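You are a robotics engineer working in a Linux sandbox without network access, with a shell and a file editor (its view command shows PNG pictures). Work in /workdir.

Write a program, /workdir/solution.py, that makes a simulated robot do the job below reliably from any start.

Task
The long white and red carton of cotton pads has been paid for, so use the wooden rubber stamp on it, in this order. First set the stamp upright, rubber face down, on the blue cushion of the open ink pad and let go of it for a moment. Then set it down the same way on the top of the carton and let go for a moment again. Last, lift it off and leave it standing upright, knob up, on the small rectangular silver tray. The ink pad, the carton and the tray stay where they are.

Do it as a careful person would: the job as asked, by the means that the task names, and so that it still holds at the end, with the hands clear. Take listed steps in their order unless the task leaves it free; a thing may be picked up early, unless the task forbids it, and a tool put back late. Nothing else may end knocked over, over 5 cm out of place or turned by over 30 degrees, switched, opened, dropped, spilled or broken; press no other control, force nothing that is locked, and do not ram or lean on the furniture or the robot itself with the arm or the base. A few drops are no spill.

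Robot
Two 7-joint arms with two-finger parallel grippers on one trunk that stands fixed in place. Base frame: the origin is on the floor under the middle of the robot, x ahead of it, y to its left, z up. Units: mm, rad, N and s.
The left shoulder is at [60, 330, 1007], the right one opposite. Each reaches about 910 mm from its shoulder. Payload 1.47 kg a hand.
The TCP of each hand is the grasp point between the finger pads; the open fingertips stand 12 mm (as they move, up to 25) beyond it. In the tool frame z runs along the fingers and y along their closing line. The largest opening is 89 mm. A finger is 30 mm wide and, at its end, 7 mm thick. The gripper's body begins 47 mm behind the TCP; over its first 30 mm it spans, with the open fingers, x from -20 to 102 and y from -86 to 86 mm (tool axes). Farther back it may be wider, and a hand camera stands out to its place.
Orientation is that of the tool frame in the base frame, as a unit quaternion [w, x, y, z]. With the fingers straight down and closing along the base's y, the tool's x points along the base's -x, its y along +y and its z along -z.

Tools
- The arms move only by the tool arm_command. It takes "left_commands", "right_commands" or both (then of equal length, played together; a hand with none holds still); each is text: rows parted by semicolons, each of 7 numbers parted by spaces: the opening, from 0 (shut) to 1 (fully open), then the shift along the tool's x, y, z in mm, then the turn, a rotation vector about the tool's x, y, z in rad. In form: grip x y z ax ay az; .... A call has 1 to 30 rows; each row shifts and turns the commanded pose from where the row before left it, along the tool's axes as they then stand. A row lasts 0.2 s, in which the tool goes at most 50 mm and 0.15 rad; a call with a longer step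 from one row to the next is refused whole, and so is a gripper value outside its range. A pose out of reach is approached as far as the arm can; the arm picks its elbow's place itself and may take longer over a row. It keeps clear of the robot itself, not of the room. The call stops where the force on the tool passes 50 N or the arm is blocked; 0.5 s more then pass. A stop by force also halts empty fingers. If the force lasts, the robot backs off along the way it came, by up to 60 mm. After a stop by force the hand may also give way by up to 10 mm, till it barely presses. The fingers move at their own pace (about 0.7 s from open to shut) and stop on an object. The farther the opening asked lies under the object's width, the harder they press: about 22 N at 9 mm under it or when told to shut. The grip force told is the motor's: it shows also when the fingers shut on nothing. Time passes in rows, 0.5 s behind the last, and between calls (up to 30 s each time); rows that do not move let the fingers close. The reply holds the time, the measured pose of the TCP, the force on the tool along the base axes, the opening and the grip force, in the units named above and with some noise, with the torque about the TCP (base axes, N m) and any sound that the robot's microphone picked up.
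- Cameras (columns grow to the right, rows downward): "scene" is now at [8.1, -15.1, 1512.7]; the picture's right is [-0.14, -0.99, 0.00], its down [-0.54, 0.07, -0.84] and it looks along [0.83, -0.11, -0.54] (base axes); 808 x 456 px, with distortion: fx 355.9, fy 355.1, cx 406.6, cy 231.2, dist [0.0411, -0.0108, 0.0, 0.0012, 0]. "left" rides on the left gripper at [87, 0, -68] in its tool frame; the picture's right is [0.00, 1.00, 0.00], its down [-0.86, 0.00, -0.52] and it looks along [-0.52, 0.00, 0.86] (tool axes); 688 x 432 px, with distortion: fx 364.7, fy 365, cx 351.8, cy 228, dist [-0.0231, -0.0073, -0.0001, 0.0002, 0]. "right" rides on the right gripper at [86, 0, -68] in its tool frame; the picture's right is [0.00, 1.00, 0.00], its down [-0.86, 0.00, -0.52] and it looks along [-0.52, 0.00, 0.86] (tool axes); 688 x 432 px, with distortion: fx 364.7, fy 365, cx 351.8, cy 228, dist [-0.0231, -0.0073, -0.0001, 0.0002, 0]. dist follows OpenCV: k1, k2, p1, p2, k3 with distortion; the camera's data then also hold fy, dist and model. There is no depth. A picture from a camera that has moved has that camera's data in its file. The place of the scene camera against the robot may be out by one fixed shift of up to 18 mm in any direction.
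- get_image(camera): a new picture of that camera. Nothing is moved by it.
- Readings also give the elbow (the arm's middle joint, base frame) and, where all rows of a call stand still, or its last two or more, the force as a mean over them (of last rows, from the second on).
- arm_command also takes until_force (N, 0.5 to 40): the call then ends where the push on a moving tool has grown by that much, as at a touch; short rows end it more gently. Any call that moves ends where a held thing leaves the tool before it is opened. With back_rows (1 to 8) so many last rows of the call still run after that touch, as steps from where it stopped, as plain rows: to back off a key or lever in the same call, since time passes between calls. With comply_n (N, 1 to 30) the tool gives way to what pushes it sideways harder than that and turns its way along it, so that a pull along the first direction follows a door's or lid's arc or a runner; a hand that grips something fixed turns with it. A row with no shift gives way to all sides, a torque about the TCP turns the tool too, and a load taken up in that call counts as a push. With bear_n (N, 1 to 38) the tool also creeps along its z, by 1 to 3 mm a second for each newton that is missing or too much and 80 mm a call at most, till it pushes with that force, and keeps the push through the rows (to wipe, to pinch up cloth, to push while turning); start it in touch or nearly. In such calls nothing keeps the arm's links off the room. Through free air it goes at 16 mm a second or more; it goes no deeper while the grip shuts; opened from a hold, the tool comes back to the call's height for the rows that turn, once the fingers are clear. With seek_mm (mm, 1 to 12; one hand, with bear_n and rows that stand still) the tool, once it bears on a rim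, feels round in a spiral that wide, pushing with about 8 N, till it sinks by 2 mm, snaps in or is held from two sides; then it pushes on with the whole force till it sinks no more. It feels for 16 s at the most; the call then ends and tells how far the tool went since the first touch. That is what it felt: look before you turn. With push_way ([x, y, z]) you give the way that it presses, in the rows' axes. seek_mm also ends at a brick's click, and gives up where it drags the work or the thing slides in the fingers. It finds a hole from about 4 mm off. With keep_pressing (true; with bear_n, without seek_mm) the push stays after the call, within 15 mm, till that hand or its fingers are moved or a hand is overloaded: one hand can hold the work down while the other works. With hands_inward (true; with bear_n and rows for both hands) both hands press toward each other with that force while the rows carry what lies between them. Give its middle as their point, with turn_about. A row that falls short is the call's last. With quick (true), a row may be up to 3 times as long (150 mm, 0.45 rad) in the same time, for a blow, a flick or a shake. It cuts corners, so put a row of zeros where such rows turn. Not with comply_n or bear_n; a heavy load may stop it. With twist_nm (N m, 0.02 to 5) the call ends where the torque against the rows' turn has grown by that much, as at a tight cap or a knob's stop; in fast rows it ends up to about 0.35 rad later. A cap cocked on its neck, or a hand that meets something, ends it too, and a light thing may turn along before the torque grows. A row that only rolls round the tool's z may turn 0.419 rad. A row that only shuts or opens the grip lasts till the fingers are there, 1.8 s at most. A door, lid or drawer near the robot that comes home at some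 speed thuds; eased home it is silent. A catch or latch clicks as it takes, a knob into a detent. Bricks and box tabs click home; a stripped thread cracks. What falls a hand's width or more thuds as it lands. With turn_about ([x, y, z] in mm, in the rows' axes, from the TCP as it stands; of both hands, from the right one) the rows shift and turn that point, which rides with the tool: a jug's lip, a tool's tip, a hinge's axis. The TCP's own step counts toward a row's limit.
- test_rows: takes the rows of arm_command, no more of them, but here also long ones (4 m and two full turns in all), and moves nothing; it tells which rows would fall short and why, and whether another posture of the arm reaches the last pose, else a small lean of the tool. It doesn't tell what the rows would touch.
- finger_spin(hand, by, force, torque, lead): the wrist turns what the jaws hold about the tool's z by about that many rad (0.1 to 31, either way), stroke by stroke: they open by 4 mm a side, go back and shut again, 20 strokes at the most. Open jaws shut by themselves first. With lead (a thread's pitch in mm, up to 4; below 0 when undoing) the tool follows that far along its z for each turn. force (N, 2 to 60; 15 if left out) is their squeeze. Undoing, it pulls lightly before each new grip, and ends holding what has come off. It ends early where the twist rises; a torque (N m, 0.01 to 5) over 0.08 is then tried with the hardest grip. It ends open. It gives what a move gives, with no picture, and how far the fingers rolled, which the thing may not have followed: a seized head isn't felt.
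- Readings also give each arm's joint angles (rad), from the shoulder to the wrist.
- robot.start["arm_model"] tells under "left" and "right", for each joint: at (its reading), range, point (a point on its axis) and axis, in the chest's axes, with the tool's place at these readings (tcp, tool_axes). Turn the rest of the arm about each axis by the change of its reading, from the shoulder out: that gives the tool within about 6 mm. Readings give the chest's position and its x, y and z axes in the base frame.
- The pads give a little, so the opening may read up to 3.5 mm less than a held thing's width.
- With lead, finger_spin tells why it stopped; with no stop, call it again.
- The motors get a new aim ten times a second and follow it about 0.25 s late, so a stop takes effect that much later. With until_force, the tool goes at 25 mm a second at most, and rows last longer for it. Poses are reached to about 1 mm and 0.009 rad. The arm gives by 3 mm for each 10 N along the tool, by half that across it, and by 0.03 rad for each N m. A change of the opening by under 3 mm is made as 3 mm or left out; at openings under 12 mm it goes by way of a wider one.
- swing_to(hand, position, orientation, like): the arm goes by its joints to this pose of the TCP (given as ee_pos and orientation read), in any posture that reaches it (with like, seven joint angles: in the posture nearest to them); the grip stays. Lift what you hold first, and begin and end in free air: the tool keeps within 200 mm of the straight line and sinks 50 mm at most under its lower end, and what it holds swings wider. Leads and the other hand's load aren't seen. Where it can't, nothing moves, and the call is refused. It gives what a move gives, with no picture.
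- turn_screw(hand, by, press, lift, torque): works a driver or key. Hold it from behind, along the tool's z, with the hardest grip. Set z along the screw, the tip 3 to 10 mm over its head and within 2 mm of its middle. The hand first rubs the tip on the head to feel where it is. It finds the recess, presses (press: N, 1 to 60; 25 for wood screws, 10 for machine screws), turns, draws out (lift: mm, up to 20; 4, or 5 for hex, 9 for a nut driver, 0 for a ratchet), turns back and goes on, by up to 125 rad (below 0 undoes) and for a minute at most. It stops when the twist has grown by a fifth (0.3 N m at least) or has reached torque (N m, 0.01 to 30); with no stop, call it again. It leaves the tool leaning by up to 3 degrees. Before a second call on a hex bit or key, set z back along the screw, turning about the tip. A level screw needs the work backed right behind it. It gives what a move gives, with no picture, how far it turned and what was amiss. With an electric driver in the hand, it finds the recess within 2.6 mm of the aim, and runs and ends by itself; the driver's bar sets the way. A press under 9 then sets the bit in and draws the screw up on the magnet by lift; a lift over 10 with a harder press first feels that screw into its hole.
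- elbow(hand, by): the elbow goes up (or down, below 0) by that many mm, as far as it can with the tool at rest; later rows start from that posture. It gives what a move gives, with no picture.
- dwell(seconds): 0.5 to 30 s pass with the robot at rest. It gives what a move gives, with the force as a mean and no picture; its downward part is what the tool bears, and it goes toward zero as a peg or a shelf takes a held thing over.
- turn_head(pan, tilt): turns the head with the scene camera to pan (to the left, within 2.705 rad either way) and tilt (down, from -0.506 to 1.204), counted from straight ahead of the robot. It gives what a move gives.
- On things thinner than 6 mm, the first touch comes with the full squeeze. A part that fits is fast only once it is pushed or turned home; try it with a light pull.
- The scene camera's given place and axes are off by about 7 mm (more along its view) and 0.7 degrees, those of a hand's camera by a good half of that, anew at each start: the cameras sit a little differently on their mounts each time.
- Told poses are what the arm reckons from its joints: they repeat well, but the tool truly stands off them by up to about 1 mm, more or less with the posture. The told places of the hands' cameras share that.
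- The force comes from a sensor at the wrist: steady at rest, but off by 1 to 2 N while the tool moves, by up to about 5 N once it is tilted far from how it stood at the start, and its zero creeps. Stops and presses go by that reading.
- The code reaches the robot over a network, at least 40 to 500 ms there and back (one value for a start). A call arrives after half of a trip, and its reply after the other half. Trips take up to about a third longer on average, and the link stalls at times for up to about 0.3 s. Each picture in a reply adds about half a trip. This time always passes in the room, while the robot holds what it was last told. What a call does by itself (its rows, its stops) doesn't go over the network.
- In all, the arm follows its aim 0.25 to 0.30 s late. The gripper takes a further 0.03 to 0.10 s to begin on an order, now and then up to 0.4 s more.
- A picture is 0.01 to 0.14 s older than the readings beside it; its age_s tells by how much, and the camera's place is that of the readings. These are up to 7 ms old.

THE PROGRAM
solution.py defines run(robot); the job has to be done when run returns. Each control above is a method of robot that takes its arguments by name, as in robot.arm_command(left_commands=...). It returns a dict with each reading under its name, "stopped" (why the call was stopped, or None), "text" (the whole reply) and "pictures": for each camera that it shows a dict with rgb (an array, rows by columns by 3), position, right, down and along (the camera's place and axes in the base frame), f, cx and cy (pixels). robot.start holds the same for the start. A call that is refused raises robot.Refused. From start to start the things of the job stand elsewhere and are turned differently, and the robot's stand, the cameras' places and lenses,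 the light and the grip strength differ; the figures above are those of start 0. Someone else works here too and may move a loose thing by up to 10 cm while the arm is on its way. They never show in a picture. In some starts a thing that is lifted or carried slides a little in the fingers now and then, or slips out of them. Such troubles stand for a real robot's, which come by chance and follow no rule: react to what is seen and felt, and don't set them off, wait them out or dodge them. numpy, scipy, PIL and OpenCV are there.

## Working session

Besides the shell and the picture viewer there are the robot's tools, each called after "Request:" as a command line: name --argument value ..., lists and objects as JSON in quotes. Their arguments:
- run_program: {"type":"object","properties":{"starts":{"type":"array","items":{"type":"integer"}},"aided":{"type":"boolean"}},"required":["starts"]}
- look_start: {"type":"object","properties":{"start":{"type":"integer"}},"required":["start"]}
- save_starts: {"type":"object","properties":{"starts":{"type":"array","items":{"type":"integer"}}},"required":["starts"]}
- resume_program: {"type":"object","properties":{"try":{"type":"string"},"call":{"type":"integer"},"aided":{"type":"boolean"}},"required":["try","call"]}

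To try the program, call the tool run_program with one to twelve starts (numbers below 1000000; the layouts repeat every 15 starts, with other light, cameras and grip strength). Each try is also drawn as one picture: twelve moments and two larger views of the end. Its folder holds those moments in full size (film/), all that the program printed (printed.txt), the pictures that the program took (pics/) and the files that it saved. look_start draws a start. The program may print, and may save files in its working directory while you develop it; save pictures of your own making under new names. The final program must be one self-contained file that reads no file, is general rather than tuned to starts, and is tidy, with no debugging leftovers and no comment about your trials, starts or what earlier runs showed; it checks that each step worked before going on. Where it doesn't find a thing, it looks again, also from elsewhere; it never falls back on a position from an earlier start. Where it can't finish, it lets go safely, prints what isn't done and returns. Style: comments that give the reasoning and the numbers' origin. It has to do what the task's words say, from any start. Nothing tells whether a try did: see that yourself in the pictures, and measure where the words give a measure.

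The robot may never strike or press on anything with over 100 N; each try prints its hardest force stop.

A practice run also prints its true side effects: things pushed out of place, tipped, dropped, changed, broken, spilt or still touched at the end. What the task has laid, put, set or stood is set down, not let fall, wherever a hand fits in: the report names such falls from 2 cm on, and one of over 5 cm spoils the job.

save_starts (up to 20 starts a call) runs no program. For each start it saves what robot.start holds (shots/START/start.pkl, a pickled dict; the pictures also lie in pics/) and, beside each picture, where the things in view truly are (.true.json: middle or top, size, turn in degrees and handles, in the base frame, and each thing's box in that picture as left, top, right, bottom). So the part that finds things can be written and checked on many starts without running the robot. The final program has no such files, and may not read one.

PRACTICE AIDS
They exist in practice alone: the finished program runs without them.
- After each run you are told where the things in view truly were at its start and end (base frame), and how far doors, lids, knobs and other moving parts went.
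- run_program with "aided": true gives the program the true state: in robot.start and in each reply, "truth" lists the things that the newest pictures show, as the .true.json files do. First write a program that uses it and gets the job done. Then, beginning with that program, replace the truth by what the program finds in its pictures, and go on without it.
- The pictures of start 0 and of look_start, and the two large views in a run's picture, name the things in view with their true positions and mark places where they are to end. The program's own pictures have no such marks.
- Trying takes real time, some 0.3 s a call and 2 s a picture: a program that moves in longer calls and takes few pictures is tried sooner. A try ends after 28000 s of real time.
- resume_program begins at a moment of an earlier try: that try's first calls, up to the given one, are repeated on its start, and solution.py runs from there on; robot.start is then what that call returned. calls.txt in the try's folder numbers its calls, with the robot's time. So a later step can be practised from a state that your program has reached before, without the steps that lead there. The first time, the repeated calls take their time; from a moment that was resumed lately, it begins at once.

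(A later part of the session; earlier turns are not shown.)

View /workdir/pics/m.png

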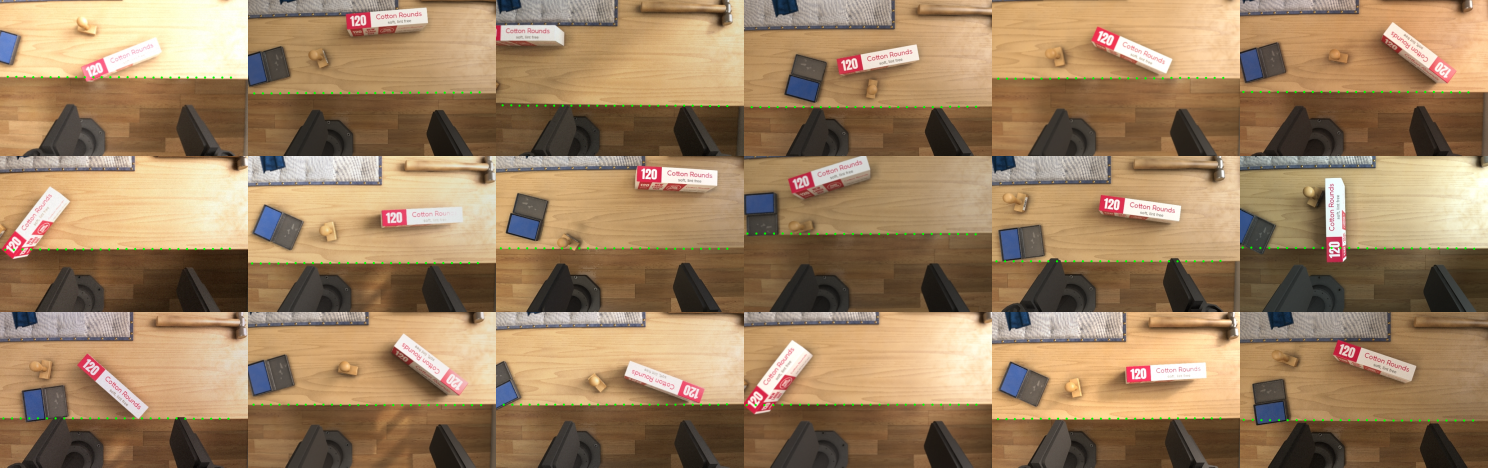

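```bash
cd /workdir; ls; ls src dev runs; cat src/a_head.py; cat src/b_vision.py
```

```text
dev
pics
runs
shots
solution.py
src
start0
dev:
aided1.py
aided1_lib.py
aided2.py
base.py
cam.py
data.py
lib.py
mont.py
shifts.pkl
sol_backup_aided2.py
t1.py
t10.py
t11.py
t12.py
t13.py
t14.py
t15.py
t16.py
t2.py
t3.py
t4.py
t5.py
t6.py
t7.py
t8.py
t9.py

runs:
002_start6
003_start6
004_start6
005_start0
005_start1
005_start2
005_start3
005_start4
005_start5
005_start7
005_start8
006_start1
007_start10
007_start11
007_start12
007_start13
007_start14
007_start20
007_start21
007_start22
007_start23
007_start9
008_start9

src:
a_head.py
b_vision.py
"""Ink a rubber stamp, stamp the carton with it and stand it on the tray.

The hand cameras find the things by fitting their outlines and colours. The
stamp goes from place to place held by its knob, and from one hand to the other
where neither reaches both places. Every step is checked by feel and by sight,
and done again from a new look if it did not work.

Lengths are in mm, angles in rad. Sizes of things were measured in pictures.
"""
from collections import namedtuple

import cv2
import numpy as np
from scipy.spatial.transform import Rotation

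UP = np.array([0.0, 0.0, 1.0])
HANDS = ('left', 'right')
RANDOM = np.random.default_rng(0)

# The stamp's own frame has its origin in the middle of the knob, z pointing
# away from the rubber and x along the block.
KNOB = 15.9                              # radius of the knob
FOOT = 62.0                              # from the knob's middle to the rubber face
BLOCK = np.array([30.6, 14.7, 7.0])      # half sizes of the wooden block
BLOCK_AT = np.array([0.0, 0.0, -52.0])   # its middle
NECK = [(-41, 8.5), (-35, 8.0), (-29, 7.6), (-23, 8.1), (-18, 10.0), (-14, 11.5), (-10, 13.1)]  # z, radius

# Half length and half width of the face that the stamp is set on, and the
# height of that face over the table.
FACE = {'pad': (48.0, 29.0, 14.0), 'carton': (122.5, 24.0, 62.0), 'tray': (59.0, 39.0, 4.0)}
# The same for the whole thing. The pad's open lid may lie on either side.
BODY = {'pad': (55.0, 108.0, 16.0), 'carton': (122.5, 24.0, 62.0), 'tray': (65.0, 45.0, 9.0)}


# ---------------------------------------------------------------- geometry

class Pose(namedtuple('Pose', 'p R')):
    """A place p with the three axes as the columns of R."""

    def __matmul__(self, inner):
        return Pose(self.p + self.R @ inner.p, self.R @ inner.R)

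    def inverse(self):
        return Pose(-self.R.T @ self.p, self.R.T)

    def moved(self, shift):
        return Pose(self.p + shift, self.R)

    def points(self, local):
        return self.p + np.asarray(local, float) @ self.R.T

    def local(self, points):
        return (np.asarray(points, float) - self.p) @ self.R


def turn(vector):
    return Rotation.from_rotvec(vector).as_matrix()


def unit(v):
    return v / np.maximum(np.linalg.norm(v, axis=-1, keepdims=True), 1e-9)


def grid(*axes):
    return np.stack(np.meshgrid(*axes, indexing='ij'), -1).reshape(-1, len(axes))


def corners(half):
    return grid((-1, 1), (-1, 1), (-1, 1)) * np.asarray(half, float)


def tool_axes(heading, tilt):
    """Fingers down, then tilted towards `heading`, the camera on the upper side."""
    return turn(UP * heading) @ turn([0.0, -tilt, 0.0]) @ np.diag([1.0, -1.0, -1.0])


def lean(pose):
    return float(np.arccos(np.clip(pose.R[2, 2], -1, 1)))


def heading_of(v):
    return float(np.arctan2(v[1], v[0]))


def outside(pose, half, points):
    """How far points lie outside a level rectangle (below 0: inside)."""
    over = np.abs(pose.local(points)[..., :2]) - half[:2]
    return np.linalg.norm(np.maximum(over, 0), axis=-1) + np.minimum(over.max(-1), 0)


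# ------------------------------------------------------------------ vision

def fingertip(opening):
    """How far the fingertips stand beyond the TCP: they swing out as they shut."""
    return float(np.interp(opening, [0, 32, 62, 89], [25, 24.5, 20.4, 12]))


class Picture:
    """An undistorted picture as fields that can be read at points in space.

    Colours are logarithms of ratios, which shade and exposure hardly change:
    `warm` (green over blue) is about 0.35 on the table, 0.45 on the stamp and
    under 0.2 on white and silver; `red` is red over green.
    """

    def __init__(self, shot, shift=(0, 0, 0)):
        self.eye = np.asarray(shot['position'], float) + shift
        self.axes = np.array([shot['right'], shot['down'], shot['along']], float)
        self.lens = np.array([[shot['f'], 0, shot['cx']], [0, shot['fy'], shot['cy']], [0, 0, 1]])
        rgb = cv2.undistort(np.asarray(shot['rgb'], np.uint8), self.lens, np.asarray(shot['dist'], float))
        r, g, b = cv2.split(np.log(cv2.GaussianBlur(rgb.astype(np.float32), (0, 0), 1.0) + 8))
        self.colour = cv2.merge([g, r - g, g - b, np.ones_like(g)])
        # An edge is kept as its doubled angle, so that its sign does not
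        # matter, with a strength that levels off above the picture's grain.
        layers = cv2.merge([g, 2 * cv2.GaussianBlur(g - b, (0, 0), 0.8)])
        du, dv = cv2.Sobel(layers, -1, 1, 0), cv2.Sobel(layers, -1, 0, 1)
        uu, vv, uv = (du * du).sum(2), (dv * dv).sum(2), (du * dv).sum(2)
        grain = GRAIN * np.sqrt(np.median(uu + vv))
        size, nearby = np.sqrt(uu + vv) + 1e-6, np.ones((5, 5), np.uint8)
        edges = cv2.merge([uu - vv, 2 * uv]) / (size * (cv2.dilate(size, nearby) + grain))[..., None]
        size = cv2.dilate(np.hypot(du[..., 1], dv[..., 1]), nearby)
        warmer = cv2.merge([du[..., 1], dv[..., 1]]) / (size + grain)[..., None]
        sharp = np.dstack([edges, warmer]).astype(np.float32)
        # The blurred share lets a fit feel an edge from a few pixels off.
        self.edges = sharp + WIDE * cv2.GaussianBlur(sharp, (0, 0), 3.0)

    def hide(self, points):
        """Disregard what lies behind the hull of these points."""
        mask = np.zeros(self.colour.shape[:2], np.uint8)
        cv2.fillConvexPoly(mask, cv2.convexHull(self.pixels(points).round().astype(np.int32)), 1)
        self.colour[mask > 0] = 0
        self.edges[mask > 0] = 0

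    def pixels(self, points):
        ray = (np.asarray(points, float) - self.eye) @ (self.lens @ self.axes).T
        return ray[..., :2] / np.maximum(ray[..., 2:], 1.0)

    def on_level(self, pixels, height):
        """Where the rays through these pixels come down to that height."""
        ray = np.c_[pixels, np.ones(len(pixels))] @ np.linalg.inv(self.lens @ self.axes).T
        return self.eye + ray * ((height - self.eye[2]) / np.minimum(ray[:, 2:], -1e-3))

    def spots(self, height, pitch, near, reach):
        """Points on that level, `pitch` pixels apart, that are in view and within
        an arm's length; with `near`, only those within `reach` of it."""
        rows, columns = self.colour.shape[:2]
        points = self.on_level(grid(np.arange(2, columns, pitch), np.arange(2, rows, pitch)), height)
        keep = np.hypot(points[:, 0] - 60, np.abs(points[:, 1]) - 330) < 950
        if near is not None:
            keep &= np.linalg.norm((points - near)[:, :2], axis=1) < reach
        return points[keep]

    @staticmethod
    def read(field, pixels):
        pixels = np.clip(pixels, -9, 9000).astype(np.float32)
        # OpenCV takes maps of fewer than 2**15 rows.
        return np.concatenate([cv2.remap(field, pixels[i:i + 30000], None, cv2.INTER_LINEAR)
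                               for i in range(0, len(pixels), 30000)])

    def colour_at(self, points):
        """Brightness, red, warm and whether the point is in view at all."""
        light, red, warm, seen = np.moveaxis(self.read(self.colour, self.pixels(points)), -1, 0)
        return light, red, warm, seen > 0.99

    def edge_at(self, points, along):
        """How well edges lie along these lines, how much warmer their right
        side is than their left, and whether they are in view."""
        pixels = self.pixels(points)
        u, v = np.moveaxis(unit(self.pixels(points + along) - pixels), -1, 0)
        field = self.read(self.edges, pixels)
        return (field[..., 0] * (v * v - u * u) - field[..., 1] * 2 * u * v,
                field[..., 3] * u - field[..., 2] * v, field[..., 0] != 0)

GRAIN = 3.0
WIDE = 1.3

def placed(p, R, local):
    """Points of a thing for many poses at once: poses by points by 3."""
    return p[:, None] + np.asarray(local, float) @ np.swapaxes(R, 1, 2)


def mean_where(values, weights):
    return (values * weights).sum(-1) / np.maximum(weights.sum(-1), 1e-6)


def climb(rate, start, spread, rounds=16, count=140):
    """The best rated pose near `start` and its rating, by an evolution strategy.

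    `spread` tells how far to search in the three shifts and the three turns.
    """
    def poses(steps):
        return start.p + steps[:, :3], turn(steps[:, 3:]) @ start.R

    middle, cover = np.zeros(6), np.eye(6)
    spread = np.asarray(spread, float)
    for _ in range(rounds):
        trials = middle + RANDOM.normal(size=(count, 6)) @ np.linalg.cholesky(cover).T
        trials[0] = middle
        best = trials[np.argsort(-rate(*poses(trials * spread)))[:count // 10]]
        cover = 0.4 * cover + 0.6 * (best - middle).T @ (best - middle) / len(best) + 1e-6 * np.eye(6)
        middle = best.mean(0)
    p, R = poses(middle[None] * spread)
    return Pose(p[0], R[0]), float(rate(p, R)[0])


def peaks(places, ratings, apart, count):
    """Indices of the best rated places that lie well apart."""
    order, found = np.argsort(-ratings), []
    while len(order) and len(found) < count:
        found.append(order[0])
        order = order[np.linalg.norm(places[order] - places[order[0]], axis=1) > apart]
    return found


def line(a, b, count):
    """Points along a straight edge, each with the edge's direction."""
    a, b = np.array(a, float), np.array(b, float)
    share = (np.arange(count)[:, None] + 0.5) / count
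    return np.hstack([a + share * (b - a), np.tile(unit(b - a), (count, 1))])


def outline(length, width, z, corner=0.0, pitch=7.0):
    """The four edges of a level rectangle of these half sizes."""
    x, y = length - corner, width - corner
    return np.vstack([line((-x, s * width, z), (x, s * width, z), int(2 * x / pitch)) for s in (-1, 1)]
                     + [line((s * length, -y, z), (s * length, y, z), int(2 * y / pitch)) for s in (-1, 1)])


def rate_lines(picture, p, R, lines):
    fit, _, seen = picture.edge_at(placed(p, R, lines[:, :3]), placed(0 * p, R, lines[:, 3:]))
    return fit, seen


def knob_rim(picture, p, count=32):
    """The knob's outline as this camera sees it, running clockwise."""
    sight = p - picture.eye
    far = np.linalg.norm(sight, axis=1)[:, None, None]
    a = unit(np.cross(picture.axes[1], sight))[:, None]
    b = np.cross(unit(sight)[:, None], a)
    angle = np.linspace(0, 2 * np.pi, count, endpoint=False)[:, None]
    radius = KNOB * far / np.sqrt(np.maximum(far ** 2 - KNOB ** 2, 1))
    return p[:, None] + radius * (a * np.cos(angle) + b * np.sin(angle)), b * np.cos(angle) - a * np.sin(angle)


def rate_knob(picture, p, axis, count=32):
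    """How well a round, wood-coloured knob fits there, and how much of it shows."""
    rim, along = knob_rim(picture, p, count)
    fit, warmer, seen = picture.edge_at(rim, along)
    # Where the knob runs into the neck it has no edge; the far side stands in.
    necked = ((rim - p[:, None]) * axis[:, None]).sum(-1) < -0.4 * KNOB
    fit = fit + np.maximum(warmer, -0.1)
    fit = np.where(necked, np.roll(fit, count // 2, 1), fit)
    # Each direction has a limited say: two strong straight edges make no knob.
    eighths = np.tanh(fit.reshape(len(p), 8, -1).mean(2))
    ways = (eighths[:, :4] + eighths[:, 4:]) / 2
    _, red, warm, inside = picture.colour_at((0.8 * rim + 0.2 * p[:, None])[:, ::count // 8])
    wooden = mean_where(ramp(warm, 0.05, 0.2) * ramp(-warm, -1.0, -0.8) * ramp(-red, -0.75, -0.55), inside)
    return np.maximum(ways.mean(1) + ways.min(1), 0) / 2 * wooden, seen.mean(1)

SG,KO,LO=0.5,0.1,0.1

# Edges of one wide-open finger in the tool frame, traced in pictures: the end,
# the outer side, and the end and far side of the inner face.
FINGER = np.vstack([line((13.7, 52.7, 11.5), (13.7, 47.9, 11.5), 6),
                    line((13.7, 53.6, -2.4), (13.7, 53.6, 10.0), 10),
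                    line((9.9, 45.7, 11.0), (-12.8, 45.7, 11.0), 12),
                    line((-15.9, 45.7, 6.9), (-14.9, 45.7, -14.8), 12)])


def mount_shift(views):
    """How far a camera truly sits from its told place, in the tool frame.

    It is found from where the open fingers show, so that what is seen later is
    placed against the fingers to about a millimetre.
    """
    lines = np.vstack([FINGER, FINGER * [1, -1, 1, -1, 1, -1]])

    def rate(p, R):
        total = 0
        for picture, tool in views:
            fit, warmer, _ = picture.edge_at(placed(tool.points(p), tool.R @ R, lines[:, :3]),
                                             placed(0 * p, tool.R @ R, lines[:, 3:]))
            total = total + (fit + warmer).mean(1)
        return total

    trials = grid(*[np.arange(-12, 12.1, 1.5)] * 3)
    best = trials[rate(trials, np.tile(np.eye(3), (len(trials), 1, 1))).argmax()]
    return -climb(rate, Pose(best, np.eye(3)), [1, 1, 1, 0, 0, 0.005])[0].p


def table_height(pairs):
    """The level on which two pictures from different places agree best."""
    def agreement(height):
        total = 0
        for a, b in pairs:
            points = a.on_level(grid(np.arange(20, 670, 4.0), np.arange(20, 280, 4.0)), height)[:, None]
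            first, second = (each.read(each.edges, each.pixels(points))[..., :2] for each in (a, b))
            total += (first * second).sum()
        return total

    eye = pairs[0][0].eye[2]
    coarse = max(np.arange(eye - 650, eye - 250, 5.0), key=agreement)
    return float(max(coarse + np.arange(-4, 4.1, 0.5), key=agreement))


def patch(xs, ys, z=0.0):
    return np.array([(x, y, z) for x in xs for y in ys], float)


def ramp(value, low, high):
    return np.clip((value - low) / (high - low), 0, 1)


def rate_colours(picture, name, p, R):
    """How well the colours fit the pad, carton or tray there: about 1 at best."""
    def share(points, measure):
        *colours, seen = picture.colour_at(placed(p, R, points))
        # What is out of view counts as a poor match, so that it is not sought out.
        return ((measure(*colours) * seen).sum(1) + 0.3 * UNSEEN * (~seen).sum(1)) / (seen.sum(1) + UNSEEN * (~seen).sum(1))

    def blue(light, red, warm):
        return ramp(-red - warm, 0.3, 0.55)

    def crimson(light, red, warm):
        return ramp(red - warm, 0.15, 0.4)

    def white(light, red, warm):
        return ramp(-warm, -0.22, -0.1) * ramp(light, 4.6, 5.0) * (1 - blue(light, red, warm))

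    def grey(light, red, warm):
        return ramp(-np.abs(warm - 0.1), -0.22, -0.1) * (1 - crimson(light, red, warm))

    def wood(light, red, warm):
        return ramp(warm, 0.16, 0.3)

    if name == 'pad':       # a blue cushion in a dark rim
        inside = share(patch(np.linspace(-44, 44, 5), (-25, 0, 25)), blue)
        return inside * (1 - share(outline(57, 38, 2, pitch=22)[:, :3], blue))
    if name == 'carton':    # a red end, and white beyond it
        end = share(np.vstack([patch((-117, -97, -76, -55), (-19, 19)), patch((-118, -54), (0,))]), crimson)
        rest = share(patch(np.linspace(-43, 116, 7), (-19, 19)), white)
        return end * rest
    inside = share(patch(np.linspace(-52, 52, 5), (-32, 0, 32)), grey)
    return inside * share(outline(75, 55, -4, pitch=24)[:, :3], wood)

UNSEEN = 0.3

# The sharpest edges of each thing, in the frame of its face.
EDGES = {'pad': np.vstack([outline(50.3, 31.5, 0, 2, 4), outline(55, 36, 2, 3, 6)]),
         'carton': np.vstack([outline(122.5, 24, 0, 1, 6), line((-49, -22, 0), (-49, 22, 0), 8)]),
         'tray': outline(65, 45, 5, 12, 4)}


def rate_place(pictures, name, p, R):
    """Colours and edges together, over the pictures that show the thing."""
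    total, shown = 0, 0
    for picture in pictures:
        fit, seen = rate_lines(picture, p, R, EDGES[name])
        weight = seen.mean(1)
        total = total + weight * rate_colours(picture, name, p, R) * (1 + mean_where(fit, seen)) / 2
        shown = shown + weight
    return total / np.maximum(shown, 0.5)


def find_place(pictures, name, table, near=None, reach=130.0):
    """Pose and rating of the pad's cushion, the carton's top or the tray's floor.

    With `near`, only the surroundings of that point are searched.
    """
    height = table + FACE[name][2]
    turns = turn(np.arange(0, 2 * np.pi if name == 'carton' else np.pi, np.pi / 18)[:, None] * UP)
    guesses = []
    for picture in pictures:
        spots = picture.spots(height, 6.0, near, reach)
        spots = spots[np.unique((spots / 8).round(), axis=0, return_index=True)[1]]
        if len(spots):      # bare wood need not be tried
            spots = spots[picture.colour_at(spots[:, None])[2][:, 0] < 0.3]
        if not len(spots):
            continue
        p, R = np.repeat(spots, len(turns), 0), np.tile(turns, (len(spots), 1, 1))
        rating = rate_colours(picture, name, p, R)
        guesses += [Pose(p[i], R[i]) for i in peaks(p, rating, 25, 3) if rating[i] > 0.3]
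    fits = [climb(lambda p, R: rate_place(pictures, name, p, R), guess, [5, 5, ZS, 0, 0, 0.08], 12, 100) for guess in guesses]
    return max(fits, key=lambda fit: fit[1], default=(None, 0.0))
ZS=3


def block_edges(pitch=4.5):
    """Points along the block's edges: place, direction, and both faces' normals."""
    normals = np.vstack([np.eye(3), -np.eye(3)])
    rows = []
    for i, a in enumerate(normals):
        for b in normals[:i]:
            along = np.cross(a, b)
            if along.any():
                middle, half = BLOCK_AT + (a + b) * BLOCK, along * (BLOCK - 1.5)
                points = line(middle - half, middle + half, int(2 * np.abs(half).max() / pitch))
                rows += [[*point, *a, *b] for point in points]
    return np.array(rows)


BLOCK_EDGES = block_edges()


def rate_stamp(pictures, p, R):
    """How well the outlines of knob, neck and block fit: about 1 at best."""
    total, shown = 0, 0
    for picture in pictures:
        knob, seen = rate_knob(picture, p, R[:, :, 2])
        eye = ((picture.eye - p)[:, None] @ R)        # in the stamp's frame
        sight = BLOCK_EDGES[:, :3] - eye
        first, second = [-(unit(sight) * BLOCK_EDGES[:, k:k + 3]).sum(-1) for k in (6, 9)]
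        # Two edges of a face seen edge-on are one in the picture and count once.
        outer, crease = first * second < 0, ramp(np.minimum(first, second), 0.1, 0.4)
        side = unit(np.cross(UP, eye))
        z, radius = np.array(NECK).T[:, :, None]
        slope = np.gradient(radius, z[:, 0], axis=0)
        points = np.concatenate([eye + sight] + [z * UP + s * radius * side for s in (1, -1)], 1)
        along = np.concatenate([0 * sight + BLOCK_EDGES[:, 3:6]] + [-s * UP - slope * side for s in (1, -1)], 1)
        neck = np.ones((len(p), 2 * len(NECK)))
        facing = np.hstack([outer + crease, neck])
        inward = np.hstack([outer * np.sign(second), neck])
        ray = unit(points - eye)
        clear = (np.linalg.norm(np.cross(ray, points), axis=-1) > KNOB + 1) | ((ray * points).sum(-1) < 0)
        length = np.linalg.norm(np.cross(ray, along), axis=-1)
        back = np.swapaxes(R, 1, 2)
        fit, warmer, in_view = picture.edge_at(p[:, None] + points @ back, along @ back)
        weight = facing * clear * length
        lines = (np.tanh(1.3 * fit + SG * np.maximum(inward * warmer, -0.1)) * weight).sum(1) / (0.5 * weight.sum(1) + 35)
        total = total + seen * (knob + KO) * np.maximum(lines + LO, 0)
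        shown = shown + seen
    return total / (shown + 0.15)


HEADINGS = turn(np.arange(0, 2 * np.pi, np.pi / 36)[:, None] * UP)
# The ways the stamp rests on a level top, each as its knob's height and its
# turns. It lies on the block's long side, or on the short side with the knob down.
STANDING = FOOT, HEADINGS[:36]
LYING = KNOB, np.concatenate([HEADINGS @ turn([np.pi / 2, 0, 0]), HEADINGS @ turn([0, np.pi / 2 + 0.31, 0])])


def fit_stamp(pictures, guess, spread=(2, 2, 3, 0.05, 0.05, 0.05)):
    """The best fit near a guess. A second, narrow climb makes sure of the top."""
    def rate(p, R):
        return rate_stamp(pictures, p, R)

    return climb(rate, climb(rate, guess, spread, 12)[0], 0.5 * np.array(spread), 10)


def find_stamp(pictures, levels, near=None, reach=130.0, ways=(STANDING, LYING)):
    """Pose and rating of the stamp, resting on one of these levels."""
    guesses = []
    for picture in pictures:
        for level in levels:
            for height, turns in ways:
                spots = picture.spots(level + height, 3.0, near, reach)
                if not len(spots):
                    continue
                for i in peaks(spots, rate_knob(picture, spots, 0 * spots, 16)[0], 8, 5):
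                    rating = rate_stamp([picture], np.tile(spots[i], (len(turns), 1)), turns)
                    guesses.append((rating.max(), Pose(spots[i], turns[rating.argmax()])))
    guesses.sort(key=lambda guess: -guess[0])
    fits = [climb(lambda p, R: rate_stamp(pictures, p, R), guess, [2.5, 2.5, 2, 0, 0, 0.08], 8, 100)
            for _, guess in guesses[:8]]
    fits.sort(key=lambda fit: -fit[1])
    return max((fit_stamp(pictures, pose) for pose, _ in fits[:2]), key=lambda fit: fit[1], default=(None, 0.0))


def table_front(pictures, table, nearest):
    """The x of the table's front edge: the clearest long line at the table's
    height between the robot and the nearest thing that stands on it."""
    xs = np.arange(nearest - 300, nearest, 1.0)
    points = patch(xs, np.arange(-500, 500, 10.0), table).reshape(len(xs), -1, 3)
    step = 0
    for picture in pictures:
        (near, *_, near_seen), (far, *_, far_seen) = (picture.colour_at(points + [s, 0, 0]) for s in (-3, 3))
        step = step + (np.clip(far - near, -0.3, 0.3) * near_seen * far_seen).sum(1)
    return float(xs[np.abs(step).argmax()])
```

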